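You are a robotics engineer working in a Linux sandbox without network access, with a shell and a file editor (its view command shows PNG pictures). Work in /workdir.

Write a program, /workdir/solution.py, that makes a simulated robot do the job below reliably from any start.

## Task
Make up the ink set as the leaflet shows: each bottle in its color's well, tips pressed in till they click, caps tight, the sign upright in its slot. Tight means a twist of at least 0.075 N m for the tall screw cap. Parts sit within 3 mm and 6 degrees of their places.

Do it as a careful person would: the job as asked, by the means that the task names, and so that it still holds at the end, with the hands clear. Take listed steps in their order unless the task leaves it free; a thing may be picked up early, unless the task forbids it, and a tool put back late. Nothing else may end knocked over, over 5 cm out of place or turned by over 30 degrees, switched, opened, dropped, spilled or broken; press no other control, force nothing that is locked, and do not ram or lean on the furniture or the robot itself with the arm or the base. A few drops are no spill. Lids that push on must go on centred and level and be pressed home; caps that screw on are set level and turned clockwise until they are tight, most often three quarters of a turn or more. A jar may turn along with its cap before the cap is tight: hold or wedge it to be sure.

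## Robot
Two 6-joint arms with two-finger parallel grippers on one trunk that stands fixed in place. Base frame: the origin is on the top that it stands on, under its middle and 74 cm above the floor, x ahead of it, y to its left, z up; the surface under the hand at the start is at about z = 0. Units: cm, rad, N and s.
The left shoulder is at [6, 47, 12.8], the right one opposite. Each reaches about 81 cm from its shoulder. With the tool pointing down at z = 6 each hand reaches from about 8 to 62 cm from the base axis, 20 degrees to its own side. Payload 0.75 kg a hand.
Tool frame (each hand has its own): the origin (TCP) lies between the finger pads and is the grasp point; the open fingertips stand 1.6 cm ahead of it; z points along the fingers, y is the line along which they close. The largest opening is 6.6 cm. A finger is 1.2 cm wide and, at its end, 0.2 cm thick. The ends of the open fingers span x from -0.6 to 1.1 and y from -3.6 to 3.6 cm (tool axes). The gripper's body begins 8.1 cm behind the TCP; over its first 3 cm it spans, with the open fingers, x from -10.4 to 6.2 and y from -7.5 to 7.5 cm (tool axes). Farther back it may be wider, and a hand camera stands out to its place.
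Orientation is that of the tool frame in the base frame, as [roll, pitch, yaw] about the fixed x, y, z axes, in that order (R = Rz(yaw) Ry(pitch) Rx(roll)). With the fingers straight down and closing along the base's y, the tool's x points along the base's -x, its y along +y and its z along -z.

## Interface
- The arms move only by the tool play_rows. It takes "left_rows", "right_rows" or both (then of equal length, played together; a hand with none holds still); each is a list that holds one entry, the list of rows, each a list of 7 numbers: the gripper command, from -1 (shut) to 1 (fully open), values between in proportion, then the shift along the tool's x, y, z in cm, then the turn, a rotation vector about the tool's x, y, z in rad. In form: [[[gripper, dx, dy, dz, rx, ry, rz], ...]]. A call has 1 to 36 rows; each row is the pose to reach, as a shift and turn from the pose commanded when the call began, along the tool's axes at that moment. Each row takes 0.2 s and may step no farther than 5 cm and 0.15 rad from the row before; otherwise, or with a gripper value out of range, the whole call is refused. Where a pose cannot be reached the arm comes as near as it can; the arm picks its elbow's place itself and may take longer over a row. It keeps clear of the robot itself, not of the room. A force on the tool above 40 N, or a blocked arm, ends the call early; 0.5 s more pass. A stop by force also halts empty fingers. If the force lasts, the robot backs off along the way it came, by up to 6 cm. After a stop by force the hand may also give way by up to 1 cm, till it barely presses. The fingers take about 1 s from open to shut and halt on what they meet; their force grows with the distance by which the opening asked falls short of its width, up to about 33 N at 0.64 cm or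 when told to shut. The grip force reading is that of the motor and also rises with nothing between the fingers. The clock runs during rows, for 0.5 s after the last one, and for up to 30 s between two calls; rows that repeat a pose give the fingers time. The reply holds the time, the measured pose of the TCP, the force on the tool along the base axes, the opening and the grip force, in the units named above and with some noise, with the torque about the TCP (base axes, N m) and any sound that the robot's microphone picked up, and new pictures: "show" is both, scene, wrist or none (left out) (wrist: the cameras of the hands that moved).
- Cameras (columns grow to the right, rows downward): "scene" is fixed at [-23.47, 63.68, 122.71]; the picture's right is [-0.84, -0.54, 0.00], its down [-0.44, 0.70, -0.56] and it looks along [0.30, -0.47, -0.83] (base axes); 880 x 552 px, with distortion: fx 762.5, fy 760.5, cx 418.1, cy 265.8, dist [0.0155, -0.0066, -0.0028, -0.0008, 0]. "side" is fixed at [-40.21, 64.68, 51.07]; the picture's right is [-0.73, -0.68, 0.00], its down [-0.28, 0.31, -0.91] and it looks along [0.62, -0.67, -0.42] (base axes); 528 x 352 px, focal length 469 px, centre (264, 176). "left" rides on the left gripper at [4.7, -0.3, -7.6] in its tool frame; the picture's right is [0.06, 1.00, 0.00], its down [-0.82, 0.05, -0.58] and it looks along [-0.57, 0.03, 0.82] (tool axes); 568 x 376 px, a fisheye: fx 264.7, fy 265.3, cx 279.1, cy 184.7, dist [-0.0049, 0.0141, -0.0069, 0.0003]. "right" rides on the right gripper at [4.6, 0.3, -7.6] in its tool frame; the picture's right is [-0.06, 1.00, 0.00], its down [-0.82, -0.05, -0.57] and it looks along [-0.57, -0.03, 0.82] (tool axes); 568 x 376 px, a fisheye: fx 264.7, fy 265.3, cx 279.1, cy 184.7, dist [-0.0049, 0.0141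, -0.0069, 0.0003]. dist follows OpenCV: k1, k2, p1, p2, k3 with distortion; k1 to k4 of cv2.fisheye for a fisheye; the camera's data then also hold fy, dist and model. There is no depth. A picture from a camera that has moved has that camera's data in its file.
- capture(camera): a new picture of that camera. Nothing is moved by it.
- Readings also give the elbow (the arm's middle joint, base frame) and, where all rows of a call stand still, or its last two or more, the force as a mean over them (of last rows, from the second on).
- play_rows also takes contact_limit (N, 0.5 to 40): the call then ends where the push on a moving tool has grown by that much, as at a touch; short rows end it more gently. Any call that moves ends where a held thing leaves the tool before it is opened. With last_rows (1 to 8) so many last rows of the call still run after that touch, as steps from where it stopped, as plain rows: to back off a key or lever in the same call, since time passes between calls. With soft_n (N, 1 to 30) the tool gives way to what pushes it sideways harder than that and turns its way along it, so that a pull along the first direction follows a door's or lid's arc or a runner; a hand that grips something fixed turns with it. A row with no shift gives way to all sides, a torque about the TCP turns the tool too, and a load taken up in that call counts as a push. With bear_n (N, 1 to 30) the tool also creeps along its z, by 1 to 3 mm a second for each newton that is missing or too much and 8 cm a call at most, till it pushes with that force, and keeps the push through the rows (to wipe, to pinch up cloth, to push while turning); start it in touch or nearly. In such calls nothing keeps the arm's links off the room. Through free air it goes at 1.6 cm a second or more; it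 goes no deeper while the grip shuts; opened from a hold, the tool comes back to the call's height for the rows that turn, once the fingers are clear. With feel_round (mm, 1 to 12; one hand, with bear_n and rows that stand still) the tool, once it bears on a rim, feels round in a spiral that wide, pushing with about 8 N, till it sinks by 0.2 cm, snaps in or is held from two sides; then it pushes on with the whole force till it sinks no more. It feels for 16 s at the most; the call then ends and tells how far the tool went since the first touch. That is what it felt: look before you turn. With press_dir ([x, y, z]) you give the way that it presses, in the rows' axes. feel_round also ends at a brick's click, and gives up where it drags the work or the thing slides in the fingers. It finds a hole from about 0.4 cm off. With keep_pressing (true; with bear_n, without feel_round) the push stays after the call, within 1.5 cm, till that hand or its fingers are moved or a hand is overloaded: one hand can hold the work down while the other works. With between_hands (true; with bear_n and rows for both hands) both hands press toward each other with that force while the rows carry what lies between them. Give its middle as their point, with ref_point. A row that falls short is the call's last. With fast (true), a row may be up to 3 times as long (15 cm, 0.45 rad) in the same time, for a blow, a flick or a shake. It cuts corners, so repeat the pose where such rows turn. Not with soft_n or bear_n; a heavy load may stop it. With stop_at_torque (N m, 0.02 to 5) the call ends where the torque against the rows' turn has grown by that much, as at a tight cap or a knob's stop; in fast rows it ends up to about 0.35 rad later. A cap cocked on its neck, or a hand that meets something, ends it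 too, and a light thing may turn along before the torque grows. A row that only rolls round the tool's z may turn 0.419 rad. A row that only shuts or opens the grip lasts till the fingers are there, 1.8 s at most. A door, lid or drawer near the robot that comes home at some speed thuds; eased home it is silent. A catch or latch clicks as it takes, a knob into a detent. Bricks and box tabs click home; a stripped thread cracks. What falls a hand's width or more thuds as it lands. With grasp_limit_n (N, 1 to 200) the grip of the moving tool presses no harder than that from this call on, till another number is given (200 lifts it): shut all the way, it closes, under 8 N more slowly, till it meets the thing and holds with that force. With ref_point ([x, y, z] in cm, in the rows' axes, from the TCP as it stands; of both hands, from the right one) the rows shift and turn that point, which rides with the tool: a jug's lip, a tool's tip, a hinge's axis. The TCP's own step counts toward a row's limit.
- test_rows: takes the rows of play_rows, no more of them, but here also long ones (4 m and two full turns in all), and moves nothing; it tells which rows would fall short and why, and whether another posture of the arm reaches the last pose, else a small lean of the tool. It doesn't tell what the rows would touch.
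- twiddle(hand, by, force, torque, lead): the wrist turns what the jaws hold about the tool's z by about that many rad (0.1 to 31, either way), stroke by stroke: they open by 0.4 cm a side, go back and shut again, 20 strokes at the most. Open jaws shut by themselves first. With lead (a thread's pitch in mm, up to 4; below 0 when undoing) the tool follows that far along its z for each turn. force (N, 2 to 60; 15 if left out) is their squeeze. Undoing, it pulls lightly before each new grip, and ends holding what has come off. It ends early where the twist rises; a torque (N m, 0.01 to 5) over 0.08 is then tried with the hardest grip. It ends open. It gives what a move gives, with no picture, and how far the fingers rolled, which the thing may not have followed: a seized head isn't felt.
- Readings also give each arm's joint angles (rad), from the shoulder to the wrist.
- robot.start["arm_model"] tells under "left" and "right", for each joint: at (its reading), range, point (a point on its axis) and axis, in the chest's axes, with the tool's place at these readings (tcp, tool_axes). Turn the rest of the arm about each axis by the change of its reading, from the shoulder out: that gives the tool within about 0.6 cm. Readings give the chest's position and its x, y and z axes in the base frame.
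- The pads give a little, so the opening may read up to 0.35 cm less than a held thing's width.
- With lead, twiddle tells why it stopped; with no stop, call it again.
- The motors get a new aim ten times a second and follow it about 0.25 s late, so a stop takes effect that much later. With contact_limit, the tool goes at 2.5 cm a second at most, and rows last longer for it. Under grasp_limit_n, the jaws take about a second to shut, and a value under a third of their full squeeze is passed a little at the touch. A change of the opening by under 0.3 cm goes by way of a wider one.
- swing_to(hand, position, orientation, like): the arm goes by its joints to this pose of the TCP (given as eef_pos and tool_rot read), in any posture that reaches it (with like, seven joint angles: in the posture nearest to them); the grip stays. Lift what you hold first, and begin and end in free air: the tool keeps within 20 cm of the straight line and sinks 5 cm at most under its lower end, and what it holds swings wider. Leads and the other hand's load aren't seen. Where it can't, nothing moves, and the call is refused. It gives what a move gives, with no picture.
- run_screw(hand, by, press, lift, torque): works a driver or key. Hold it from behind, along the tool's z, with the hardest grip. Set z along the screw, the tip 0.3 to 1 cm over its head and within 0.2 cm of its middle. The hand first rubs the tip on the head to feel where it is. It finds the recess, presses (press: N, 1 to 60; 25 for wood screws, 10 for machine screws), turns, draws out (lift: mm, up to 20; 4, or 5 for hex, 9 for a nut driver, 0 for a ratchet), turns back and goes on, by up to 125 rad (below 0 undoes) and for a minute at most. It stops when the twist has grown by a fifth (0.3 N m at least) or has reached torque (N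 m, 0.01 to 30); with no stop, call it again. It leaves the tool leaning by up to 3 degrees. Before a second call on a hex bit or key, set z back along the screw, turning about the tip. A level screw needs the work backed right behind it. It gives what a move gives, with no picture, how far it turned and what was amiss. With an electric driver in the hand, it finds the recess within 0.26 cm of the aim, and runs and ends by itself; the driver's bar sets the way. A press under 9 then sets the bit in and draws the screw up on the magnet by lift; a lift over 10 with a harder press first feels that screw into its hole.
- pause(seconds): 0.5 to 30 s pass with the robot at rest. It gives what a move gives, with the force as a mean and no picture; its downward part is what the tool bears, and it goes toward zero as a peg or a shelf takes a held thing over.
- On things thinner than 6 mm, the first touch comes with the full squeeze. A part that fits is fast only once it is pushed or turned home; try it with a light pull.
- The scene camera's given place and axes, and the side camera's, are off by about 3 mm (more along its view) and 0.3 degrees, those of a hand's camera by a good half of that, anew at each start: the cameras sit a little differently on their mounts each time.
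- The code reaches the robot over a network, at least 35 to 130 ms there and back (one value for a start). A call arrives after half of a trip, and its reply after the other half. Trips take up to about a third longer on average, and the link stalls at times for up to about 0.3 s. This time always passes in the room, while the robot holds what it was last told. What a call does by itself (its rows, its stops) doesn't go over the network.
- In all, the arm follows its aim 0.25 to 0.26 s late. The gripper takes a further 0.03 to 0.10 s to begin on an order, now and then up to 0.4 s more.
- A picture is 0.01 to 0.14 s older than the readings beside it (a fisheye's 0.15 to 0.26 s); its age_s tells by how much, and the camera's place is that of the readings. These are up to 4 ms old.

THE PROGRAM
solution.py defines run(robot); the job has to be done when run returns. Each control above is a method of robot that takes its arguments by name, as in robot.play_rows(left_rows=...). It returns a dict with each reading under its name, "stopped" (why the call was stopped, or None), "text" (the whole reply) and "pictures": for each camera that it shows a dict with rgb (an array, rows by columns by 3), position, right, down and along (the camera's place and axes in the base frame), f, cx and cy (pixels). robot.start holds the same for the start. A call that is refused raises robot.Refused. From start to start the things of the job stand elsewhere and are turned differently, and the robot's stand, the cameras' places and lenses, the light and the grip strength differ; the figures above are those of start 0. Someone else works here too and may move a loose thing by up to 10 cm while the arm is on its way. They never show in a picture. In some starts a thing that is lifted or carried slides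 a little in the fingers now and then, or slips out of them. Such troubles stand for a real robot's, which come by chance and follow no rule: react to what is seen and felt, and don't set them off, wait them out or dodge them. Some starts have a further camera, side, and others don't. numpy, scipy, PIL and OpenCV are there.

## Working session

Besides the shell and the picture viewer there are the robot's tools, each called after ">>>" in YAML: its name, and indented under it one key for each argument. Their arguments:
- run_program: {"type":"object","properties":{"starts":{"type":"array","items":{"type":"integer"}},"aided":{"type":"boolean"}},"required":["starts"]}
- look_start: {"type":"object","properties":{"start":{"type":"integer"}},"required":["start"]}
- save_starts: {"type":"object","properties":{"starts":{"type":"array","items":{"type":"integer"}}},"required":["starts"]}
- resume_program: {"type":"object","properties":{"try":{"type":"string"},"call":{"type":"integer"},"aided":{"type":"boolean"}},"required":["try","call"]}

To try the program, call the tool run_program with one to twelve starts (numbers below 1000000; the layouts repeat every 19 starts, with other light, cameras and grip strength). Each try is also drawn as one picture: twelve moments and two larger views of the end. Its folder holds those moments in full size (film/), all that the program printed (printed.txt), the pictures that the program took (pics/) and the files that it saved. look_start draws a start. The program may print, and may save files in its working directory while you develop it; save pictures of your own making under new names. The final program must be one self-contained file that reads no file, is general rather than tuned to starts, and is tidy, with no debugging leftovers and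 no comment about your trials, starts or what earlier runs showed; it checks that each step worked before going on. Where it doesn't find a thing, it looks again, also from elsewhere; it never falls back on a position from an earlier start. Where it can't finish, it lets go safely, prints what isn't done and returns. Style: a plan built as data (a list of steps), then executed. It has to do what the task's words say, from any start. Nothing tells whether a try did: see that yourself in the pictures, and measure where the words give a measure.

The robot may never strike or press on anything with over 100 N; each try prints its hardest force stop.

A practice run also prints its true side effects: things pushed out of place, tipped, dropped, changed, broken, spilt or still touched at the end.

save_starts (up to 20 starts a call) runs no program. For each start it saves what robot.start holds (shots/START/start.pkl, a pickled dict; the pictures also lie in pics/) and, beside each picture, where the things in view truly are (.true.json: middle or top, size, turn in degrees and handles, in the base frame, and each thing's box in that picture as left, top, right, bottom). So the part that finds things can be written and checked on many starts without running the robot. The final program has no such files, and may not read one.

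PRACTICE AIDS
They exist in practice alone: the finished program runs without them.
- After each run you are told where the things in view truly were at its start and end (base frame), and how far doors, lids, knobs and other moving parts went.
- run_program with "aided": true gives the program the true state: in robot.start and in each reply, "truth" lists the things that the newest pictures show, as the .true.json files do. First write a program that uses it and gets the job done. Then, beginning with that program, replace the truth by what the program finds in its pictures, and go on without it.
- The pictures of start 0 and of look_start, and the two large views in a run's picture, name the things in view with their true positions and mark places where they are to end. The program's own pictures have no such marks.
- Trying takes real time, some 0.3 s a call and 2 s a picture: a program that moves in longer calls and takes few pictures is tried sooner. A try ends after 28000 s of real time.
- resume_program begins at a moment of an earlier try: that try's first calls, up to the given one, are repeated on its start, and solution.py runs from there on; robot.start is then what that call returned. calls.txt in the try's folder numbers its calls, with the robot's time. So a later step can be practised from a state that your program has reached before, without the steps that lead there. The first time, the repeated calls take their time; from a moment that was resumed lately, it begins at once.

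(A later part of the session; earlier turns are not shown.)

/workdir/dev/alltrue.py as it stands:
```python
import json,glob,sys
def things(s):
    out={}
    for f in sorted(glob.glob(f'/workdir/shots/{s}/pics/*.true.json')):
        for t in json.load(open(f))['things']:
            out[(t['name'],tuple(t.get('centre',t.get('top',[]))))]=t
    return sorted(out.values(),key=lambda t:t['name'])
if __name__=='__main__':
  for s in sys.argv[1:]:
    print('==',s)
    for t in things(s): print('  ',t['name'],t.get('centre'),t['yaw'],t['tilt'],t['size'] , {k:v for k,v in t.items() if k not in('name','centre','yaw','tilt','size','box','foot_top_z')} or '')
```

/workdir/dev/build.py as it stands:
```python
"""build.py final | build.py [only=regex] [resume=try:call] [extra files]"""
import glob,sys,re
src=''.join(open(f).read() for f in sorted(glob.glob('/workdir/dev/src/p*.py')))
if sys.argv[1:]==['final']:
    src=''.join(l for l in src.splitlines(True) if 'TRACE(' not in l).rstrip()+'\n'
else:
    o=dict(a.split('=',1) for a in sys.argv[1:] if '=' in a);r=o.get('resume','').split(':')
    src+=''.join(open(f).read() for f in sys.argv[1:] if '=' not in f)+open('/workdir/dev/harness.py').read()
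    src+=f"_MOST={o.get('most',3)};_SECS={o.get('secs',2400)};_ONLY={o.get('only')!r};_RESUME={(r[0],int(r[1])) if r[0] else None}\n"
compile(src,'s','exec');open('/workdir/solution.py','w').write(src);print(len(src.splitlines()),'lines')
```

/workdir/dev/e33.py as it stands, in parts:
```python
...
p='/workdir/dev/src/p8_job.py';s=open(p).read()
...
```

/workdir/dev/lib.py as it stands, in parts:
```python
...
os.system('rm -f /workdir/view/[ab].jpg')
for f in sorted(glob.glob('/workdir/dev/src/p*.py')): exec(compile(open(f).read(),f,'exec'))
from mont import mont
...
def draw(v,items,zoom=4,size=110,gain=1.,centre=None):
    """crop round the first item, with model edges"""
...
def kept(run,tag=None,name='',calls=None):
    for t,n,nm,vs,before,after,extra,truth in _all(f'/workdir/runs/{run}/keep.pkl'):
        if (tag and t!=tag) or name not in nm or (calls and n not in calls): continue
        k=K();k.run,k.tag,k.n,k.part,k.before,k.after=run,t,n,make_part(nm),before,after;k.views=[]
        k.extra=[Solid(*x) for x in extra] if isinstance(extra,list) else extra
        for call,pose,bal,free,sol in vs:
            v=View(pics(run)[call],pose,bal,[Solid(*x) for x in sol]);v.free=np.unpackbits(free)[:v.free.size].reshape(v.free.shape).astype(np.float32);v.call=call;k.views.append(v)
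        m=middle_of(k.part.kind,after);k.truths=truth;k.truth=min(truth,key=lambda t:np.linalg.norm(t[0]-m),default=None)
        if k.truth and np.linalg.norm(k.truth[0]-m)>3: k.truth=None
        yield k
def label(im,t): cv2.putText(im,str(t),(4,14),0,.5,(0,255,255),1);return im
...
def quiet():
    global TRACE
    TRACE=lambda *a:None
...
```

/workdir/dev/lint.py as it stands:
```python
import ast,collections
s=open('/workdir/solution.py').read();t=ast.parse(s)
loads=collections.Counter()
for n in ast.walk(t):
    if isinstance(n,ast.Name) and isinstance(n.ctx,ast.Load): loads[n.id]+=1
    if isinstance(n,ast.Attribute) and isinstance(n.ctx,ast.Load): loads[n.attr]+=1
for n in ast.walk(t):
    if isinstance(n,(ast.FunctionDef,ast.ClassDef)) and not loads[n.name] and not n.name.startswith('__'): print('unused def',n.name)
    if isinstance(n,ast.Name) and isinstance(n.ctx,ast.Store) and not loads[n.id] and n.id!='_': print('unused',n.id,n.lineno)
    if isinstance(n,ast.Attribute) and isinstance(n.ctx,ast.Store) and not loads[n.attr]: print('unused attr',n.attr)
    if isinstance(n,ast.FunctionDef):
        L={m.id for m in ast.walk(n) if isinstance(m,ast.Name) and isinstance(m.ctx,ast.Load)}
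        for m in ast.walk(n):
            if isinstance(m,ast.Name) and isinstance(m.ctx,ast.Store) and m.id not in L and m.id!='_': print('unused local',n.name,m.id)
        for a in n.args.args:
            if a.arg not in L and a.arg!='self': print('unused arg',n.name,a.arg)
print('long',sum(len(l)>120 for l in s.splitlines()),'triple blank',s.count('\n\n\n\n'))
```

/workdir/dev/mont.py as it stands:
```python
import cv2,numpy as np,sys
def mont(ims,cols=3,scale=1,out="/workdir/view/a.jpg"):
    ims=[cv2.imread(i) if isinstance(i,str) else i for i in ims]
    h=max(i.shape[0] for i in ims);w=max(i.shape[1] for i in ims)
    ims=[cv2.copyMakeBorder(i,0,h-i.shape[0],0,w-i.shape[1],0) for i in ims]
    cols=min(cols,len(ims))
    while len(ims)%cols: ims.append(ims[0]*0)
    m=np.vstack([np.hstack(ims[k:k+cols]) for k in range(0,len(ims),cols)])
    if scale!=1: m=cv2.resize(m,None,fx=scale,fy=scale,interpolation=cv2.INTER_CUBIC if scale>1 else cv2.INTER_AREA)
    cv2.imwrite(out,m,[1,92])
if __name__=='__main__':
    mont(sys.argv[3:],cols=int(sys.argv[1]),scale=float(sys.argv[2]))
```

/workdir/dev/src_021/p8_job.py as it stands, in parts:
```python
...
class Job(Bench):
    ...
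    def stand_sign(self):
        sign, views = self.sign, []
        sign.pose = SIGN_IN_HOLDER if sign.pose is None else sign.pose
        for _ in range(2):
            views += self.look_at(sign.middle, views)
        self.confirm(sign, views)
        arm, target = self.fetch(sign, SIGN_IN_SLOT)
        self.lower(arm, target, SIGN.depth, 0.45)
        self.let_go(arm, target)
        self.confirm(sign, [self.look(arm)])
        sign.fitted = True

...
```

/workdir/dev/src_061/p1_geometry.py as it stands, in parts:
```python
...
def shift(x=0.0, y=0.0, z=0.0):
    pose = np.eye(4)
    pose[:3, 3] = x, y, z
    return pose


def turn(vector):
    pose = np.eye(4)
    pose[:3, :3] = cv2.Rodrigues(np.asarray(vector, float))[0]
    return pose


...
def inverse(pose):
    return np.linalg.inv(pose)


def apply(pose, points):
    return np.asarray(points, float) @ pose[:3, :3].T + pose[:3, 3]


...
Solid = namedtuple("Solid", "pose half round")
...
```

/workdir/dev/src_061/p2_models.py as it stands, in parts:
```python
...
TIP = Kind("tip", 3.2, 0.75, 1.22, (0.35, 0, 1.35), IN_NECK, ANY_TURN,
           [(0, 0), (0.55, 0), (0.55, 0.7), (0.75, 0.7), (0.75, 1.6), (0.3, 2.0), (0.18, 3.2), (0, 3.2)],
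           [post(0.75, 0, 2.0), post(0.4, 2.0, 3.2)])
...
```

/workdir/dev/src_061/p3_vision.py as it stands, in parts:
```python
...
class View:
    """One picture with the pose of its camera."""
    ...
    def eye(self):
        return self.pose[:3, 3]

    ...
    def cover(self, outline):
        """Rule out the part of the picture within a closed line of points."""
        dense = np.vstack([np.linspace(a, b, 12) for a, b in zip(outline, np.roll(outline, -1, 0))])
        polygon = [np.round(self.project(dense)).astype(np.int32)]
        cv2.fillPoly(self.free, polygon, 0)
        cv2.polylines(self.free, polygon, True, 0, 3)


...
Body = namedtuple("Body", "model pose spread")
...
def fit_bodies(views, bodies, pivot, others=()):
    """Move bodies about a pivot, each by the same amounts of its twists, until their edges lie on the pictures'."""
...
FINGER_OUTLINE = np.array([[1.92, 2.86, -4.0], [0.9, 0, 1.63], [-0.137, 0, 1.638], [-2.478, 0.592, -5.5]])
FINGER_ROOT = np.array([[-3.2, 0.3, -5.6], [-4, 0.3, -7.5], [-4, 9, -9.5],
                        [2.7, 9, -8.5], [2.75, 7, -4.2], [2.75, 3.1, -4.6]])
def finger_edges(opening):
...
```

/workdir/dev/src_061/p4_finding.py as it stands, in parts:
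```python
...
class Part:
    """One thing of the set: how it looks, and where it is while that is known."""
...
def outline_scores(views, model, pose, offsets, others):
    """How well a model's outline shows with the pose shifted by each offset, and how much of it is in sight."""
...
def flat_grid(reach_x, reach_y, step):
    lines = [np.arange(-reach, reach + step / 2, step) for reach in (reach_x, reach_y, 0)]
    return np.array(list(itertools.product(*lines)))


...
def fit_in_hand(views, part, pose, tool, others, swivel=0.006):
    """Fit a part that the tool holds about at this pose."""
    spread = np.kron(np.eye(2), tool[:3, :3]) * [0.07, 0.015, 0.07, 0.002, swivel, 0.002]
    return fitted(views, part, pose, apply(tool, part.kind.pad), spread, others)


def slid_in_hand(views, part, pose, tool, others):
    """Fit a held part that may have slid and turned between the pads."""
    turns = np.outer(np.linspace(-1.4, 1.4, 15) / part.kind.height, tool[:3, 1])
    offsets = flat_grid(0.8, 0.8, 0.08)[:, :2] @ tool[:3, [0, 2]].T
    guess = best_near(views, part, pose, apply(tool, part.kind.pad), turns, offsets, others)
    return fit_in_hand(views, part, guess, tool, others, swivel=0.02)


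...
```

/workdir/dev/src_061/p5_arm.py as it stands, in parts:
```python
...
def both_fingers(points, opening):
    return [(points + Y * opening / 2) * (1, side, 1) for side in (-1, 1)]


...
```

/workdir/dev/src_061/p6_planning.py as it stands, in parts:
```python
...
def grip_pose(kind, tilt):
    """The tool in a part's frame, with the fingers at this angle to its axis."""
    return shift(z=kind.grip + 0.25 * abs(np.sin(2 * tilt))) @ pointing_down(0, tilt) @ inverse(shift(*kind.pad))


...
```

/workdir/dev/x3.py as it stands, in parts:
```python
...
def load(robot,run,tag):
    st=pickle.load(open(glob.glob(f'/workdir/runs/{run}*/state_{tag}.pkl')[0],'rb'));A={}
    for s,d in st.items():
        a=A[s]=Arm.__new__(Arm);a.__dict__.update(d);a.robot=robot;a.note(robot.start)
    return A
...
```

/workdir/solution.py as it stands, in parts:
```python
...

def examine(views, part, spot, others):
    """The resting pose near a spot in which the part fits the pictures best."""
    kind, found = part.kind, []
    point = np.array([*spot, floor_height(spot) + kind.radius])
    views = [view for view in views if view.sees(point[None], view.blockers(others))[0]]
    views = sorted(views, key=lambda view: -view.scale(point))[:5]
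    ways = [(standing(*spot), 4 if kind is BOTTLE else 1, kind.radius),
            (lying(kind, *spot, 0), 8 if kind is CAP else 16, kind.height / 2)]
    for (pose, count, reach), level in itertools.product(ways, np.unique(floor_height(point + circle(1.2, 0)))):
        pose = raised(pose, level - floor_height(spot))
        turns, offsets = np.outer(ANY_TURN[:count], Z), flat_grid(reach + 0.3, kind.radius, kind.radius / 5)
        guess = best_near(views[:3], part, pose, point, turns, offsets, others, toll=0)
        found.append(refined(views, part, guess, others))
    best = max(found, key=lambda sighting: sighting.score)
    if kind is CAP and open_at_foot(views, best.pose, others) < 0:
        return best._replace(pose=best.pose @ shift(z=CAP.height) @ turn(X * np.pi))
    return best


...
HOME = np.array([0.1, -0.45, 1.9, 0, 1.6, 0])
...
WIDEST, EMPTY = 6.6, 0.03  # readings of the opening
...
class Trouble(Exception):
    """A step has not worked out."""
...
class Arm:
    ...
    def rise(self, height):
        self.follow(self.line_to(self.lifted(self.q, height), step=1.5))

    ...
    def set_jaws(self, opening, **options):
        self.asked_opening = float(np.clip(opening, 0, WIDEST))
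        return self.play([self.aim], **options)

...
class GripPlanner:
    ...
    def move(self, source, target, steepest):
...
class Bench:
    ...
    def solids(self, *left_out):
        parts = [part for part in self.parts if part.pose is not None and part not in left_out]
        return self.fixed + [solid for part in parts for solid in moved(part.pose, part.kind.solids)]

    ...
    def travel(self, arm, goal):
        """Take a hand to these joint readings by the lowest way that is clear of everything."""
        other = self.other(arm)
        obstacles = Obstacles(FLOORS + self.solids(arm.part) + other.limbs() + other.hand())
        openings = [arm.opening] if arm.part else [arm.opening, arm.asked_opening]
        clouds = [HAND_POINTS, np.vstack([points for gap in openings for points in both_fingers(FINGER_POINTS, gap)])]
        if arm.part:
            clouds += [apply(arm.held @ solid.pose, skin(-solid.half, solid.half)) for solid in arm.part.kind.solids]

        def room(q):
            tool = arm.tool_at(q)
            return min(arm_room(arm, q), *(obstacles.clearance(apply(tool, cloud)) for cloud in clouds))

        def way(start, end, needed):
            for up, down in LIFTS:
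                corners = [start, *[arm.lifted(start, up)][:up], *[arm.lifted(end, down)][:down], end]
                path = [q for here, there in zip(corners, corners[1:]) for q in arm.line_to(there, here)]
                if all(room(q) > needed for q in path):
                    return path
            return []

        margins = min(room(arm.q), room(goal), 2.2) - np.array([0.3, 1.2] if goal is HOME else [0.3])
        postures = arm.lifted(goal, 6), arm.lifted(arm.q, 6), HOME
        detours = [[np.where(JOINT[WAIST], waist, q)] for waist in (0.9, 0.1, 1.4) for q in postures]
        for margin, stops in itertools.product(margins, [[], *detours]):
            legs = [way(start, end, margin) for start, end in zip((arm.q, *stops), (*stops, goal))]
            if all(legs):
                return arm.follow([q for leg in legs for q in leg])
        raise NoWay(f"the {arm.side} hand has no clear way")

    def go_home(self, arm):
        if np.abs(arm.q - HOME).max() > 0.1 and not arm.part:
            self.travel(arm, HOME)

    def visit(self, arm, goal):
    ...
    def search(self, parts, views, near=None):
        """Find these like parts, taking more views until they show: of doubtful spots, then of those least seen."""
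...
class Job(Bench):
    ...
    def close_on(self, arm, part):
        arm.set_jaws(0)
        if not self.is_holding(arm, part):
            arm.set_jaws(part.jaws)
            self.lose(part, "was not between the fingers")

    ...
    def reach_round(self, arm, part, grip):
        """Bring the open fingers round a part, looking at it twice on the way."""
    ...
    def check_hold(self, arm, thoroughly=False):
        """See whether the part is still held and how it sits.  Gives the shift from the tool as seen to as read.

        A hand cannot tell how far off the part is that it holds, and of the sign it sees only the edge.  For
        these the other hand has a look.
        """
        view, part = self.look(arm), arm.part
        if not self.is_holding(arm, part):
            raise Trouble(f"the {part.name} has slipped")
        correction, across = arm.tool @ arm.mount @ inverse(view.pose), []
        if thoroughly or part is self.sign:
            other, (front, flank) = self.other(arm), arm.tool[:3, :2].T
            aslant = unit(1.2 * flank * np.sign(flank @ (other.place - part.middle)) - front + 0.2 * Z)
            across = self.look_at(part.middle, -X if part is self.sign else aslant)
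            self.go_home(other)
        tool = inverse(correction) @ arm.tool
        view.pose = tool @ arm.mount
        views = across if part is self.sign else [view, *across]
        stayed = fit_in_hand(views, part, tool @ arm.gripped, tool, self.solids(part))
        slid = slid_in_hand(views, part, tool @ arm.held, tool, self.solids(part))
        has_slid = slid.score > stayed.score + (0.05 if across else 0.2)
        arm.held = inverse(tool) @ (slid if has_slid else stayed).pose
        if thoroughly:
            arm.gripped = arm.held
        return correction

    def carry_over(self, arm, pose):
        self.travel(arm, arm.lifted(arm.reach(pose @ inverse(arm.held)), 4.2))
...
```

```bash
cd /workdir; cat dev/t51.py | cut -c1-220; grep -n "^class View" -A40 solution.py | cut -d- -f2- | cut -c1-130; grep -n "^def grip_pose" -A8 solution.py; grep -n "^class Arm" -A32 solution.py | cut -d- -f2-; cat runs/061_start401112/pics/330_left.json; ls runs/0[45]*/keep.pkl | tr '\n' ' ' | sed 's/runs\///g; s/\/keep.pkl//g'
```

```text
import glob,re,sys,numpy as np
rows=[]
for f in sorted(sum([glob.glob(f'/workdir/runs/{g}_*/trace.txt') for g in sys.argv[1:]],[])):
    last=None;snap=False;tilt=None
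    for l in open(f).read().splitlines():
        l=re.sub(r' +',' ',l).replace('[ ','[').replace(' ]',']')
        if 'snap' in l: snap=True
        if ' inhand ' in l: snap=False
        m=re.search(r'PICK tip (\w+) tilt (-?\d+)',l)
        if m: tilt=int(m[2])
        m=re.search(r'push (\S+) N (\S+) \[(.*?)\] \[(.*?)\] \[(.*?)\]',l)
        if m: last=(float(m[1]),float(m[2]),np.hypot(*map(float,m[4].split())),float(m[5].split(',')[2]))
        m=re.match(r'\[(\d+) .*LOWERED tip (\[.*?\]) \[(.*?)\]',l)
        if m and m[2]!='[0. 0. 0.]': rows.append((snap,tilt,float(m[3].split()[2]),*last))
a=np.array(rows,float);s=a[a[:,0]>0]
print(len(a),len(s))
for i,n in enumerate('tilt short sunk N side Fz'.split()): print(n,np.percentile(s[:,i+1],[0,2,10,50,90,98,100]).round(1))
print(a[a[:,0]==0].round(1))
249:class View:
    """One picture with the pose of its camera."""

    def __init__(self, picture, pose, balance, solids=()):
        self.pose, self.solids = pose, list(solids)
        self.focal = np.array([picture["f"], picture.get("fy", picture["f"])], float)
        self.centre = np.array([picture["cx"], picture["cy"]], float)
        self.fisheye = picture.get("model") == "fisheye"
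        self.dist = np.array(picture.get("dist", np.zeros(5)), float)
        self.image = cv2.GaussianBlur((picture["rgb"] * balance).astype(np.float32), (0, 0), 0.8)
        self.free = np.ones(self.image.shape[:2], np.float32)
        if self.fisheye:
            rows, columns = np.indices(self.free.shape)
            self.free[np.hypot(columns - self.centre[0], rows - self.centre[1]) > 1.06 * self.focal[0]] = 0

    @property
    def eye(self):
        return self.pose[:3, 3]

    def grain(self):
        """Direction of the edge at each pixel as a doubled angle, with a length that fades for faint edges."""
        dx, dy = (cv2.Sobel(self.image, -1, *order, scale=1 / 8) for order in ((1, 0), (0, 1)))
        xx, yy, xy = (dx * dx).sum(-1), (dy * dy).sum(-1), (dx * dy).sum(-1)
        noise = 4 + 6 * np.percentile((xx + yy)[self.free > 0], 30)
        return np.dstack([xx - yy, 2 * xy]) / (xx + yy + np.float32(noise))[..., None]

    def project(self, points):
        x, y, z = np.moveaxis((np.asarray(points, float) - self.eye) @ self.pose[:3, :3], -1, 0)
        k = self.dist
        if self.fisheye:
            radius = np.hypot(x, y) + 1e-9
            angle = np.arctan2(radius, z)
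            gain = angle * np.polyval([*k[3::-1], 1], angle ** 2) / radius
            flat = x * gain, y * gain
        else:
            x, y = np.clip([x / np.maximum(z, 1), y / np.maximum(z, 1)], -1.5, 1.5)
            r2 = x * x + y * y
            gain = np.polyval([k[4], k[1], k[0], 1], r2)
            flat = (x * gain + 2 * k[2] * x * y + k[3] * (r2 + 2 * x * x),
                    y * gain + 2 * k[3] * x * y + k[2] * (r2 + 2 * y * y))
1163:def grip_pose(kind, tilt):
1164-    """The tool in a part's frame, with the fingers at this angle to its axis."""
1165-    return shift(z=kind.grip + 0.25 * abs(np.sin(2 * tilt))) @ pointing_down(0, tilt) @ inverse(shift(*kind.pad))
1166-
1167-
1168-def arm_room(arm, q):
1169-    """How far the arm stays from the walls and the mast, and its hand from its own forearm and foot."""
1170-    elbow, wrist, tool = arm.links(q)
1171-    forearm = np.linspace(elbow[:3, 3], wrist[:3, 3], 8)
885:class Arm:
    def __init__(self, robot, side):
        self.robot, self.side, self.base = robot, side, np.eye(4)
        self.part = None  # what the hand holds
        self.gripped = self.held = None  # its pose in the tool frame as it was taken, and as last seen
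        self.sign = 1 if side == "right" else -1
        self.shoulder = np.add(robot.start["arm_model"][side]["point"][1], robot.start["chest position"])
        self.errors, self.covariance = np.zeros(len(ERROR_SPREAD)), np.diag(ERROR_SPREAD ** 2)
        self.balance = np.ones(3)
        self.asked_opening, self.clicks = WIDEST, 0
        self.note(robot.start)
        self.aim = self.easy_aim()
        self.mount = inverse(self.nominal(self.q)) @ camera_pose(robot.start["pictures"][side])

    # Kinematics

    def links(self, q):
        """Frames of the elbow, the wrist and the tool in the robot's base frame."""
        elbow = shift(*self.shoulder) @ turn(Z * self.sign * q[WAIST]) @ turn(Y * q[SHOULDER]) @ shift(*UPPER_ARM)
        wrist = elbow @ turn(Y * q[ELBOW]) @ shift(z=FOREARM_LENGTH)
        tool = wrist @ turn(Z * self.sign * q[FOREARM]) @ turn(Y * q[WRIST]) @ turn(Z * self.sign * q[ROLL])
        return elbow, wrist, tool @ shift(z=HAND_LENGTH)

    def nominal(self, q):
        return self.links(q)[2]

    def tool_at(self, q, errors=None):
        """Where the tool truly is in the world at these joint readings."""
        e = self.errors if errors is None else errors
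        angles = q + e[:6]
        forearm = np.sin(q[SHOULDER] + q[ELBOW])
        angles[SHOULDER] += e[15] * (np.sin(q[SHOULDER] + 0.2) + 0.6 * forearm - 1)
        angles[ELBOW] += e[16] * (forearm - 1)
{"position": [34.53, 14.39, 20.91], "right": [0.6647, 0.7467, -0.025], "down": [0.6225, -0.535, 0.5713], "along": [0.4131, -0.3953, -0.8205], "f": 264.7, "cx": 279.1, "cy": 184.7, "fy": 265.3, "dist": [-0.0049, 0.0141, -0.0069, 0.0003], "model": "fisheye", "age_s": 0.231}040_start4 041_start114 041_start115 041_start116 041_start117 041_start118 041_start119 041_start121 041_start122 041_start124 041_start125 041_start126 041_start132 042_start118 042_start124 042_start126 043_start110 043_start114 043_start116 043_start125 044_start127 044_start128 044_start129 044_start130 044_start131 044_start133 044_start135 044_start143 044_start144 044_start145 045_start127 045_start128 045_start129 045_start130 045_start133 045_start135 045_start143 045_start144 046_start128 046_start129 046_start130 046_start133 046_start143 046_start144 047_start127 047_start128 047_start129 047_start130 047_start133 048_start128 048_start129 048_start130 049_start127 049_start128 049_start129 049_start130 050_start129 050_start130 050_start131 050_start133 050_start143 052_start319970 052_start38017 052_start448336 052_start581686 052_start661900 052_start777518 052_start813804 052_start861644 052_start923205 052_start925558 053_start319970 054_start319970 055_start777518 056_start777518 
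```

```bash
cd /workdir; cat dev/t48.py | cut -c1-260; grep -n "^def tip_edges" -A14 solution.py; grep -n "TILTS\|tilts" solution.py | head; ls; ls dev/*.py | tr '\n' ' '
```

```text
from lib import *
quiet();ims=[]
for r in sorted(x.split('/')[-1] for x in glob.glob(f'/workdir/runs/{sys.argv[1]}*')):
    for k in kept(r,'inhand'):
        if len(k.views)<2: continue
        tool,sol,board=k.extra;sol=[Solid(*x) for x in sol];m=middle_of(k.part.kind,k.after);ray=unit(m-k.views[0].eye);r2=unit(m-k.views[1].eye)
        ims.append(label(draw(k.views[1],[(k.part.edges,k.after)],2.5,104),f'{r[9:]} {k.n}'))
        out=[];pad=apply(tool,k.part.kind.pad)
        for d,a in((.15,0),(-.15,0),(.3,0),(-.3,0),(.6,0),(-.6,0),(0,.14),(0,-.14),(0,.06),(0,-.06)):
            p=shift(*(ray*d+pad))@turn(tool[:3,1]*a)@shift(*-pad)@k.after
            s1=fit_in_hand(k.views,k.part,p,tool,sol);s2=slid_in_hand(k.views,k.part,p,tool,sol);b=s2 if s2.score>s1.score+.05 else s1
            out.append(f"{np.linalg.norm((b.pose-k.after)[:3,3])*10:4.1f}{'s' if b is s2 else ' '}")
        print(r[9:],k.n,k.part.kind.name[:3],round(np.degrees(np.arccos(ray@r2))),round(k.views[1].scale(m)),*out)
mont(ims[:24],6)
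586:def tip_edges(eye):
587-    outlines = [profile_edges(TIP.profile, eye)]
588-    if unit(eye)[2] > 0.3:
589-        outlines.append(profile_edges([(0, 2.0), *TIP.profile[-3:]], eye))  # the nozzle before the collar
590-    return [Edges(*map(np.vstack, zip(*outlines)), ANY_CHANGE, is_grey, is_anything)]
591-
592-
593-def cap_edges(eye):
594-    """Seen nearly along its axis the cap's wall mirrors what is behind it, and only its top shows."""
595-    end_on = unit(eye - CAP.radius * unit(eye * (1, 1, 0)))[2] > 0.993
596-    profile = [(0, 4.0), (1.19, 4.0), *CAP.profile[-3:]] if end_on else CAP.profile
597-    return [Edges(*profile_edges(profile, eye), -LIGHTER, is_black_or_gleaming, is_anything)]
598-
599-
600-def bottle_edges(colour):
1154:TILTS = [TILT_STEP * count for count in sorted(range(-19, 20), key=abs)]
1218:        return any(self.hold(arm, pose, tilt) for tilt in TILTS for arm in self.arms)
1222:        for tilt, arm in itertools.product(TILTS, self.arms):
dev
pics
runs
shots
solution.py
start0
view
dev/alltrue.py dev/base.py dev/build.py dev/bundle.py dev/e1.py dev/e10.py dev/e11.py dev/e12.py dev/e13.py dev/e14.py dev/e15.py dev/e16.py dev/e17.py dev/e18.py dev/e19.py dev/e2.py dev/e20.py dev/e21.py dev/e22.py dev/e23.py dev/e24.py dev/e25.py dev/e26.py dev/e27.py dev/e28.py dev/e29.py dev/e3.py dev/e30.py dev/e31.py dev/e32.py dev/e33.py dev/e34.py dev/e35.py dev/e36.py dev/e37.py dev/e38.py dev/e39.py dev/e4.py dev/e40.py dev/e41.py dev/e5.py dev/e6.py dev/e7.py dev/e8.py dev/e9.py dev/ed.py dev/ends.py dev/final_051.py dev/final_057.py dev/final_061.py dev/fingerfit.py dev/fr.py dev/harness.py dev/hist.py dev/kinfit.py dev/lib.py dev/lint.py dev/mont.py dev/plot.py dev/q.py dev/t.py dev/t10.py dev/t11.py dev/t12.py dev/t13.py dev/t14.py dev/t15.py dev/t16.py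 dev/t17.py dev/t18.py dev/t19.py dev/t2.py dev/t20.py dev/t21.py dev/t22.py dev/t23.py dev/t24.py dev/t25.py dev/t26.py dev/t27.py dev/t28.py dev/t29.py dev/t3.py dev/t30.py dev/t31.py dev/t32.py dev/t3p.py dev/t4.py dev/t40.py dev/t41.py dev/t42.py dev/t43.py dev/t44.py dev/t45.py dev/t46.py dev/t47.py dev/t48.py dev/t49.py dev/t5.py dev/t50.py dev/t51.py dev/t52.py dev/t53.py dev/t54.py dev/t55.py dev/t6.py dev/t60.py dev/t7.py dev/t8.py dev/t9.py dev/t_station.py dev/tray0.py dev/tray1.py dev/x1.py dev/x2.py dev/x3.py dev/x4.py dev/x5.py dev/x6.py dev/x_cage.py dev/x_corner.py dev/x_drop.py dev/x_fall.py dev/x_feel.py dev/x_self.py dev/x_sign.py dev/x_weak.py 
```

```bash
cd /workdir/dev; cat > t61.py <<'E'
from lib import *
import json,time
from PIL import Image
quiet()
def leans(view,part,pose,tool,others):
    pivot=apply(tool,part.kind.pad);axis=np.cross(tool[:3,1],pose[:3,2]);offs=flat_grid(.24,.08,.08)@tool[:3,:3].T
    out=[]
    for a in (-.4,-.3,-.2,-.1,0,.1,.2,.3,.4):
        sw=shift(*pivot)@turn(axis*a)@shift(*-pivot)
        out.append(outline_scores([view],part.edges,sw@pose,offs,others)[0].max())
    return np.array(out)
part=None;t0=time.time();ims=[]
if sys.argv[1]=='neg':
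  for r in sorted(x.split('/')[-1] for x in glob.glob('/workdir/runs/052*')):
    if time.time()-t0>25: break
    res=[]
    for k in kept(r,'inhand'):
        if k.part.kind.name!='tip': continue
        tool,sol,board=k.extra;sol=[Solid(*x) for x in sol]
        s=leans(k.views[0],k.part,k.after,tool,sol);res.append(f"{s.argmax()-4}:{s[4]:.2f}/{s[[0,1,2,6,7,8]].max()-s[4]:+.2f}")
    print(r,*res,flush=True)
else:
  part=Part("tip", TIP, tip_edges, tip_contrast, 0.43)
  def pic(n):
    d='/workdir/runs/061_start401112/pics/';p=json.load(open(d+n+'.json'));p['rgb']=np.array(Image.open(d+n+'.png').convert('RGB'));return p
  m=np.eye(4);m[:3,:3]=Rotation.from_matrix(np.array([[.06,1,0],[-.82,.05,-.58],[-.57,.03,.82]]).T).as_matrix();m[:3,3]=4.7,-.3,-7.6
  v=View(dict(pic('000_left'),call=0),m,np.ones(3));fit=fit_bodies([v],[Body(finger_edges(6.6),np.eye(4),np.eye(6)[:,:3]*.17)],np.zeros(3));m=inverse(fit.poses[0])@m;print(fit.share)
  for n in('325_left','330_left','410_left','415_left'):
    v=View(dict(pic(n),call=0),m,np.ones(3))
    for o in both_fingers(np.vstack([FINGER_OUTLINE,FINGER_ROOT]),1.35): v.cover(o)
    best=[]
    for tilt in np.arange(-.7,.71,.175):
        pose=slid_in_hand([v],part,inverse(grip_pose(TIP,tilt)),np.eye(4),[]) if 0 else fit_in_hand([v],part,inverse(grip_pose(TIP,tilt)),np.eye(4),[])
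        s=leans(v,part,pose.pose,np.eye(4),[]);best.append((s.max(),tilt,pose))
        if abs(tilt)<.4: print(n,round(tilt,2),round(pose.score,2),s.round(2))
    ims.append(label(draw(v,[(part.edges,inverse(grip_pose(TIP,0)))],3.5,104),n))
  mont(ims,4)
E
(timeout 45 python t61.py neg > /tmp/neg.txt 2>&1 &); timeout 40 python t61.py pos; sleep 8; cat /tmp/neg.txt; grep -n "def mont" -A4 lib.py
```

```text
0.921875
325_left -0.35 -0.05 [0.15 0.1  0.08 0.07 0.03 0.15 0.23 0.21 0.16]
325_left -0.17 0.18 [0.26 0.21 0.14 0.13 0.19 0.32 0.2  0.26 0.28]
325_left 0.0 0.02 [0.2  0.23 0.41 0.15 0.19 0.21 0.16 0.3  0.25]
325_left 0.18 -0.01 [0.17 0.19 0.2  0.11 0.1  0.07 0.09 0.24 0.24]
325_left 0.35 -0.11 [0.14 0.14 0.14 0.06 0.05 0.06 0.06 0.1  0.14]
330_left -0.35 -0.01 [0.07 0.06 0.04 0.01 0.04 0.03 0.11 0.15 0.13]
330_left -0.17 0.09 [0.13 0.11 0.09 0.11 0.16 0.4  0.24 0.23 0.26]
330_left 0.0 0.27 [0.2  0.25 0.42 0.23 0.27 0.28 0.25 0.32 0.29]
330_left 0.18 0.02 [0.1  0.22 0.25 0.09 0.09 0.13 0.18 0.23 0.25]
330_left 0.35 -0.01 [0.12 0.21 0.28 0.14 0.13 0.21 0.17 0.13 0.14]
410_left -0.35 -0.16 [0.25 0.17 0.16 0.13 0.13 0.13 0.19 0.25 0.34]
410_left -0.17 0.09 [0.11 0.12 0.09 0.16 0.2  0.15 0.12 0.11 0.22]
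410_left 0.0 0.12 [0.13 0.08 0.08 0.14 0.15 0.19 0.23 0.13 0.2 ]
410_left 0.18 0.32 [0.13 0.16 0.09 0.19 0.32 0.14 0.17 0.06 0.1 ]
410_left 0.35 0.31 [0.13 0.07 0.07 0.25 0.31 0.16 0.15 0.16 0.11]
415_left -0.35 -0.17 [0.23 0.17 0.07 0.08 0.13 0.16 0.23 0.29 0.35]
415_left -0.17 0.04 [0.09 0.12 0.11 0.16 0.21 0.09 0.11 0.12 0.19]
415_left 0.0 0.17 [0.08 0.01 0.11 0.12 0.24 0.06 0.13 0.08 0.18]
415_left 0.18 0.4 [0.08 0.08 0.18 0.28 0.4  0.22 0.18 0.09 0.09]
415_left 0.35 0.28 [0.09 0.15 0.16 0.36 0.38 0.26 0.08 0.09 0.06]
052_start319970 0:0.56/-0.29 0:0.53/-0.28 0:0.58/-0.36 0:0.61/-0.38 0:0.56/-0.40 0:0.59/-0.39 0:0.39/-0.29 0:0.60/-0.44 0:0.58/-0.42 0:0.56/-0.36 0:0.59/-0.25 0:0.59/-0.35 0:0.58/-0.25 0:0.57/-0.28 -3:0.08/+0.14 -4:0.07/+0.13 0:0.57/-0.41 0:0.56/-0.40 0:0.57/-0.38 0:0.58/-0.43 0:0.58/-0.42 0:0.60/-0.47 0:0.54/-0.33 0:0.58/-0.43 0:0.54/-0.36 0:0.51/-0.35 0:0.52/-0.32 0:0.51/-0.35 0:0.49/-0.30 0:0.52/-0.36 0:0.54/-0.35 0:0.52/-0.42 0:0.59/-0.42 0:0.56/-0.38 0:0.55/-0.37 0:0.58/-0.45 0:0.58/-0.45 0:0.58/-0.43 0:0.59/-0.43 0:0.59/-0.43 0:0.56/-0.38 0:0.57/-0.35 0:0.53/-0.35 0:0.55/-0.35 0:0.57/-0.37 0:0.60/-0.43 0:0.55/-0.32 0:0.56/-0.43 0:0.55/-0.38 0:0.56/-0.42 0:0.55/-0.37 0:0.57/-0.41 0:0.53/-0.36 0:0.58/-0.44 0:0.58/-0.42 0:0.55/-0.38 0:0.57/-0.40 0:0.53/-0.34 0:0.52/-0.29 0:0.55/-0.38 0:0.54/-0.43 0:0.51/-0.34 0:0.55/-0.37 0:0.53/-0.40 0:0.56/-0.38 0:0.53/-0.32 0:0.53/-0.31 0:0.56/-0.34 0:0.52/-0.29 0:0.55/-0.36 0:0.56/-0.36 0:0.53/-0.42 0:0.39/-0.28 0:0.49/-0.33 0:0.61/-0.42 0:0.64/-0.36
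052_start38017 0:0.54/-0.28 0:0.63/-0.36 0:0.60/-0.45 0:0.55/-0.43 0:0.52/-0.38 0:0.55/-0.36 0:0.48/-0.28 0:0.50/-0.34 0:0.41/-0.22 0:0.52/-0.25 0:0.51/-0.30 0:0.56/-0.32
052_start448336 0:0.55/-0.30 0:0.58/-0.28 0:0.46/-0.25 0:0.56/-0.34 0:0.54/-0.36 0:0.61/-0.43 0:0.56/-0.43 0:0.59/-0.41 0:0.59/-0.36 0:0.66/-0.44 0:0.60/-0.36 0:0.59/-0.33
052_start581686 0:0.55/-0.39 0:0.51/-0.41 0:0.71/-0.47 0:0.63/-0.40 0:0.47/-0.35 0:0.61/-0.41 0:0.63/-0.45 0:0.67/-0.39 0:0.54/-0.27 0:0.53/-0.27 0:0.48/-0.12 0:0.36/-0.07
052_start661900 0:0.60/-0.38 0:0.64/-0.37 -3:0.37/+0.01 0:0.40/-0.05 0:0.69/-0.50 0:0.66/-0.48 0:0.65/-0.53 0:0.64/-0.50 0:0.65/-0.41 0:0.59/-0.44 0:0.55/-0.38 0:0.54/-0.37 0:0.58/-0.38 0:0.68/-0.37
052_start777518 0:0.63/-0.36 0:0.54/-0.26 0:0.64/-0.40 0:0.64/-0.48 0:0.53/-0.25 0:0.54/-0.36 0:0.65/-0.38 0:0.66/-0.49 0:0.57/-0.26 0:0.50/-0.26 0:0.49/-0.11 0:0.52/-0.14 -4:0.51/+0.00 -1:0.55/-0.13 0:0.58/-0.40 0:0.66/-0.39
```

```bash
cd /workdir/dev; cat > e42.py <<'E'
import glob
def sub(old,new):
    hits=[f for f in glob.glob('src/p*.py') if old in open(f).read()]
    assert len(hits)==1 and open(hits[0]).read().count(old)==1,(old,hits)
    t=open(hits[0]).read();open(hits[0],'w').write(t.replace(old,new))
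sub('''def examine(views, part, spot, others):''','''def sits_askew(view, part, pose, tool, others):
    """Whether a held part leans toward one of the fingers."""
    pivot, axis = apply(tool, part.kind.pad), np.cross(tool[:3, 1], pose[:3, 2])
    offsets = flat_grid(0.24, 0.08, 0.08) @ tool[:3, :3].T
    poses = [shift(*pivot) @ turn(axis * angle) @ shift(*-pivot) @ pose for angle in (0, 0.2, -0.2, 0.3, -0.3)]
    straight, *leaning = [outline_scores([view], part.edges, one, offsets, others)[0].max() for one in poses]
    return max(leaning) > max(straight + 0.1, 0.3)


def examine(views, part, spot, others):''')
sub('''        if thoroughly:
            arm.gripped = arm.held
''','''        if thoroughly:
            arm.gripped = arm.held
            if part.kind is TIP and sits_askew(view, part, stayed.pose, tool, self.solids(part)):
                raise Trouble("the tip sits askew in the fingers")
''')
sub('''    def go_home(self, arm):
        if np.abs(arm.q - HOME).max() > 0.1 and not arm.part:
            self.travel(arm, HOME)
''','''    def go_home(self, arm, attempts=3):
        """Take an empty hand out of the way.  Where it is stopped, it seeks a new way from there."""
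        try:
            if np.abs(arm.q - HOME).max() > 0.1 and not arm.part:
                self.travel(arm, HOME)
        except NoWay:
            if attempts == 1:
                raise
            self.go_home(arm, attempts - 1)
''')
sub('''            if arm.part:
                with contextlib.suppress(Trouble):
                    if arm.opening > EMPTY:
''','''            for _ in range(2):
                with contextlib.suppress(Trouble):
                    if arm.part and arm.opening > EMPTY:
''')
E
python e42.py && python build.py final && python lint.py; cd /tmp/x_start1 && python /workdir/solution.py; cd /workdir/dev; diff final_061.py ../solution.py
cat > t62.py <<'E'
from lib import *
import importlib.util as u,time
s=u.spec_from_file_location('sol','/workdir/solution.py');S=u.module_from_spec(s);s.loader.exec_module(S)
quiet()
for r in('052_start661900','052_start813804','052_start861644','052_start923205','052_start925558'):
    print(r,[int(S.sits_askew(k.views[0],k.part,k.after,k.extra[0],[Solid(*x) for x in k.extra[1]])) for k in kept(r,'inhand') if k.part.kind.name=='tip'],flush=True)
E
timeout 25 python -B t62.py; cd ..; for b in 051 052 057 061; do for d in runs/${b}_*; do echo -n "$(( ($(stat -c %Y $d/printed.txt)-$(stat -c %Y $d/solution.py))/60 )) "; done; echo; done
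```

```text
1949 lines
unused def run
unused attempts_used 881
unused attempts_used 887
long 0 triple blank 0
783a784,792
> def sits_askew(view, part, pose, tool, others):
>     """Whether a held part leans toward one of the fingers."""
>     pivot, axis = apply(tool, part.kind.pad), np.cross(tool[:3, 1], pose[:3, 2])
>     offsets = flat_grid(0.24, 0.08, 0.08) @ tool[:3, :3].T
>     poses = [shift(*pivot) @ turn(axis * angle) @ shift(*-pivot) @ pose for angle in (0, 0.2, -0.2, 0.3, -0.3)]
>     straight, *leaning = [outline_scores([view], part.edges, one, offsets, others)[0].max() for one in poses]
>     return max(leaning) > max(straight + 0.1, 0.3)
> 
> 
1347,1349c1356,1364
<     def go_home(self, arm):
<         if np.abs(arm.q - HOME).max() > 0.1 and not arm.part:
<             self.travel(arm, HOME)
---
>     def go_home(self, arm, attempts=3):
>         """Take an empty hand out of the way.  Where it is stopped, it seeks a new way from there."""
>         try:
>             if np.abs(arm.q - HOME).max() > 0.1 and not arm.part:
>                 self.travel(arm, HOME)
>         except NoWay:
>             if attempts == 1:
>                 raise
>             self.go_home(arm, attempts - 1)
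1611a1627,1628
>             if part.kind is TIP and sits_askew(view, part, stayed.pose, tool, self.solids(part)):
>                 raise Trouble("the tip sits askew in the fingers")
1743c1760
<             if arm.part:
---
>             for _ in range(2):
1745c1762
<                     if arm.opening > EMPTY:
---
>                     if arm.part and arm.opening > EMPTY:
052_start661900 [0, 0, 0, 0, 0, 0, 0, 0, 0, 0, 0, 0, 0, 0]
052_start813804 [0, 0, 1, 1, 0, 0, 0, 0, 0, 0, 0, 0]
052_start861644 [0, 0, 0, 0, 0, 0, 0, 0, 0, 0, 0, 0]
052_start923205 [0, 0, 0, 0, 0, 0, 0, 0, 0, 0, 0, 0]
052_start925558 [0, 0, 0, 0, 0, 0, 0, 0, 0, 0, 0, 0]
47 0 0 0 0 0 0 33 37 0 
43 37 35 30 30 73 33 31 35 37 
0 0 0 0 58 109 13 38 52 0 
0 0 25 0 58 61 55 0 0 49 
```

```bash
cd /workdir/dev; cat > t63.py <<'E'
from lib import *
quiet();ims=[]
for k in [k for k in kept('052_start813804','inhand') if k.part.kind.name=='tip'][2:4]:
    tool=k.extra[0];sol=[Solid(*x) for x in k.extra[1]];pivot=apply(tool,k.part.kind.pad);axis=np.cross(tool[:3,1],k.after[:3,2]);offs=flat_grid(.24,.08,.08)@tool[:3,:3].T
    print(k.n,[round(outline_scores(k.views[:1],k.part.edges,shift(*pivot)@turn(axis*a)@shift(*-pivot)@k.after,offs,sol)[0].max(),2) for a in(-.3,-.2,-.1,0,.1,.2,.3)])
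    ims.append(cv2.resize(k.views[0].image[70:260,180:380,::-1].clip(0,255).astype(np.uint8),None,fx=3,fy=3))
cv2.imwrite('/workdir/view/a.jpg',np.hstack(ims))
E
timeout 25 python -B t63.py; grep -n "tip" ../runs/052_start813804/trace.txt | grep "inhand\|LOWERED\|closed\|TROUBLE\|PRESSED" | sed 's/  */ /g' | cut -c1-200 | head -12
```

```text
418 [np.float64(0.25), np.float64(0.33), np.float64(0.16), np.float64(0.1), np.float64(0.11), np.float64(0.14), np.float64(0.21)]
420 [np.float64(0.35), np.float64(0.45), np.float64(0.23), np.float64(0.22), np.float64(0.16), np.float64(0.18), np.float64(0.2)]
689:[383 539s] closed tip 1.33
701:[389 554s] inhand+ tip (0.52, '[ 0.37 -0.04 1. -0. -0.08 0. ]') 21 err[-0.6 0.3 1.1] tilt 0/1 err[-0.8 0.6 0. ] tilt 0/1 
705:[391 556s] inhand tip (0.6, '[-0.07 0. 0.05 0.01 -0.03 0. ]') 15 err[-0.5 0.8 0.7] tilt 1/1 err[-0.5 0.7 0.7] tilt 1/1 
727:[403 567s] LOWERED tip [-0.02 0.03 0. ] [ 0.49 0.44 -0.15 0.71 0.03 -0.04]
741:[412 580s] closed tip 1.46
753:[418 594s] inhand+ tip (0.15, '[-0.45 0.02 -0.22 0.01 -0.01 -0. ]') 23 err[-1.5 0. 0.3] tilt 0/12 err[-1.3 -0.4 0.5] tilt 0/12 
757:[420 596s] inhand tip (0.22, '[ 0.16 -0.05 0.08 -0.01 0. 0. ]') 16 err[-1.5 -0.2 0.6] tilt 2/12 err[-1.6 -0.1 0.6] tilt 2/12 
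777:[431 606s] LOWERED tip [-0.02 0.03 0. ] [ 0.03 1.21 -0.21 0.5 0.43 0. ]
793:[441 625s] closed tip 1.33
805:[447 638s] inhand+ tip (0.52, '[-0.33 -0.06 0.32 -0.01 0.01 0. ]') 24 err? err? 
809:[449 641s] inhand tip (0.51, '[-0.04 -0.02 0.08 -0. 0.01 0. ]') 16 err? err? 
826:[459 650s] LOWERED tip [-0.02 -0.03 0. ] [-1.02 -2.81 -0.38 -1.15 0.53 0.36]
```

View /workdir/view/a.jpg

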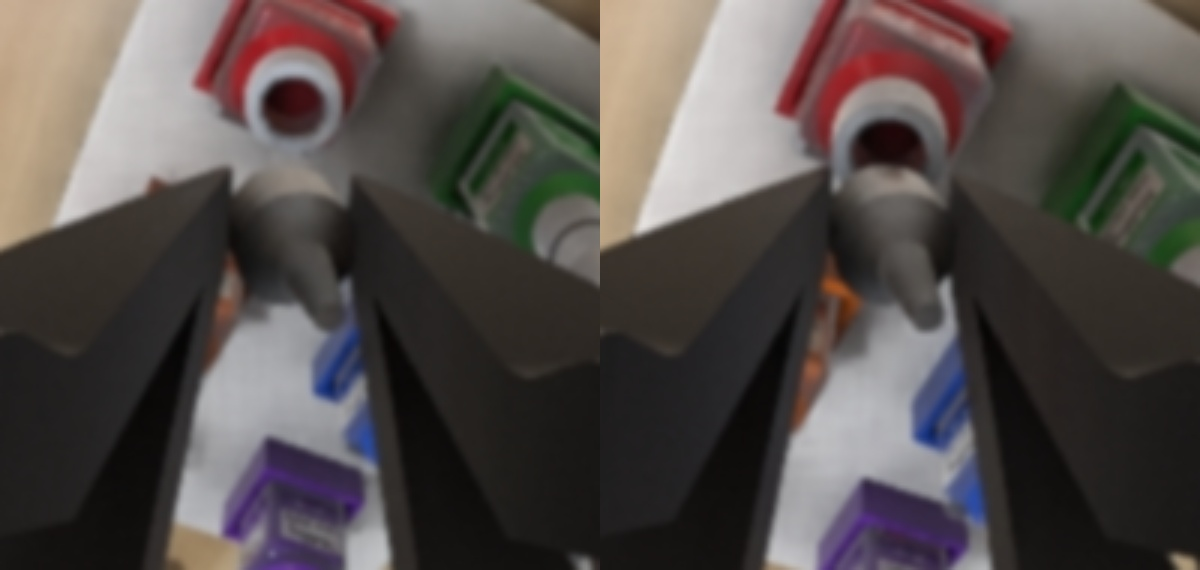

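```bash
cd /workdir; python - <<'E'
import glob,re,collections
c=collections.defaultdict(list)
for f in glob.glob('runs/0[3-5]*/trace.txt'):
    o=None
    for l in open(f):
        m=re.search(r'closed tip ([\d.]+)',l)
        if m:o=float(m[1])
        m=re.search(r'inhand\+? tip \(([-\d.]+)',l)
        if m and o:
            t=re.search(r'tilt (\d+)/(\d+)',l);c[o].append((float(m[1]),abs(int(t[2])-int(t[1])) if t else -1));o=None
for o in sorted(c): print(o,len(c[o]),sorted(c[o])[:3])
E
grep -n "def set_jaws" -A10 solution.py
```

```text
1.32 13 [(0.48, 1), (0.55, -1), (0.55, 0)]
1.33 18 [(0.39, 0), (0.43, 0), (0.47, 0)]
1.34 31 [(0.3, 0), (0.32, 0), (0.44, 0)]
1.35 16 [(0.37, 1), (0.43, -1), (0.43, -1)]
1.36 31 [(0.27, 0), (0.27, 0), (0.42, 2)]
1.37 48 [(0.26, 0), (0.42, 1), (0.43, 1)]
1.38 3 [(0.46, 0), (0.54, 1), (0.54, 1)]
1.46 1 [(0.15, 12)]
1121:    def set_jaws(self, opening, **options):
1122-        self.asked_opening = float(np.clip(opening, 0, WIDEST))
1123-        return self.play([self.aim], **options)
1124-
1125-    # The hand's camera
1126-
1127-    def calibrate_mount(self, picture):
1128-        """Find how the camera sits on its mount from where the empty fingers show."""
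1129-        view = View(picture, self.mount, self.balance)
1130-        fit = fit_bodies([view], [Body(finger_edges(self.opening), np.eye(4), np.eye(6)[:, :3] * 0.17)], np.zeros(3))
1131-        if fit.share > 0.5:
```

```bash
cd /workdir/dev; sed -n 1,5p e42.py > e43.py; cat >> e43.py <<'E'
sub('''        self.reach_round(arm, part, move.grip)
        self.close_on(arm, part)
''','''        self.reach_round(arm, part, move.grip)
        self.close_on(arm, part)
        if part.kind is TIP and arm.opening > 2 * TIP.radius - 0.08:  # a tip caught askew keeps the fingers wider
            arm.set_jaws(part.jaws)
            arm.rise(3)
            self.reach_round(arm, part, move.grip)
            self.close_on(arm, part)
''')
sub("max(straight + 0.1, 0.3)","max(straight + 0.1, 0.28)")
E
python e43.py && python build.py final && python lint.py; cd /tmp/x_start1 && python /workdir/solution.py && cd /workdir && cp solution.py dev/final_062.py && cp -r dev/src dev/src_062 && grep -n "def pick" -A18 solution.py; rm -rf /workdir/__pycache__; python -c "
import random
r=random.SystemRandom();print([r.randrange(2000,1000000) for _ in range(10)])"
```

```text
1954 lines
unused def run
unused attempts_used 881
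unused attempts_used 887
long 0 triple blank 0
1592:    def pick(self, part, move):
1593-        arm, part.pose = move.arm, move.source
1594-        self.last_grip = arm, arm.reach(move.source @ move.grip)
1595-        self.reach_round(arm, part, move.grip)
1596-        self.close_on(arm, part)
1597-        if part.kind is TIP and arm.opening > 2 * TIP.radius - 0.08:  # a tip caught askew keeps the fingers wider
1598-            arm.set_jaws(part.jaws)
1599-            arm.rise(3)
1600-            self.reach_round(arm, part, move.grip)
1601-            self.close_on(arm, part)
1602-        pad = shift(*part.kind.pad)
1603-        slip = twist_between(pad, inverse(arm.tool) @ part.pose @ move.grip @ pad)
1604-        arm.held = nudged(pad, slip * (1, 0, 1, 0, 1, 0)) @ inverse(move.grip @ pad)  # the fingers centre and align it
1605-        arm.part, arm.gripped, self.taken_from = part, arm.held, inverse(self.board) @ part.pose
1606-        arm.rise(5)
1607-
1608-    def check_hold(self, arm, thoroughly=False):
1609-        """See whether the part is still held and how it sits.  Gives the shift from the tool as seen to as read.
1610-
[772635, 400575, 949982, 33472, 101342, 855055, 462386, 527721, 589317, 420572]
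```

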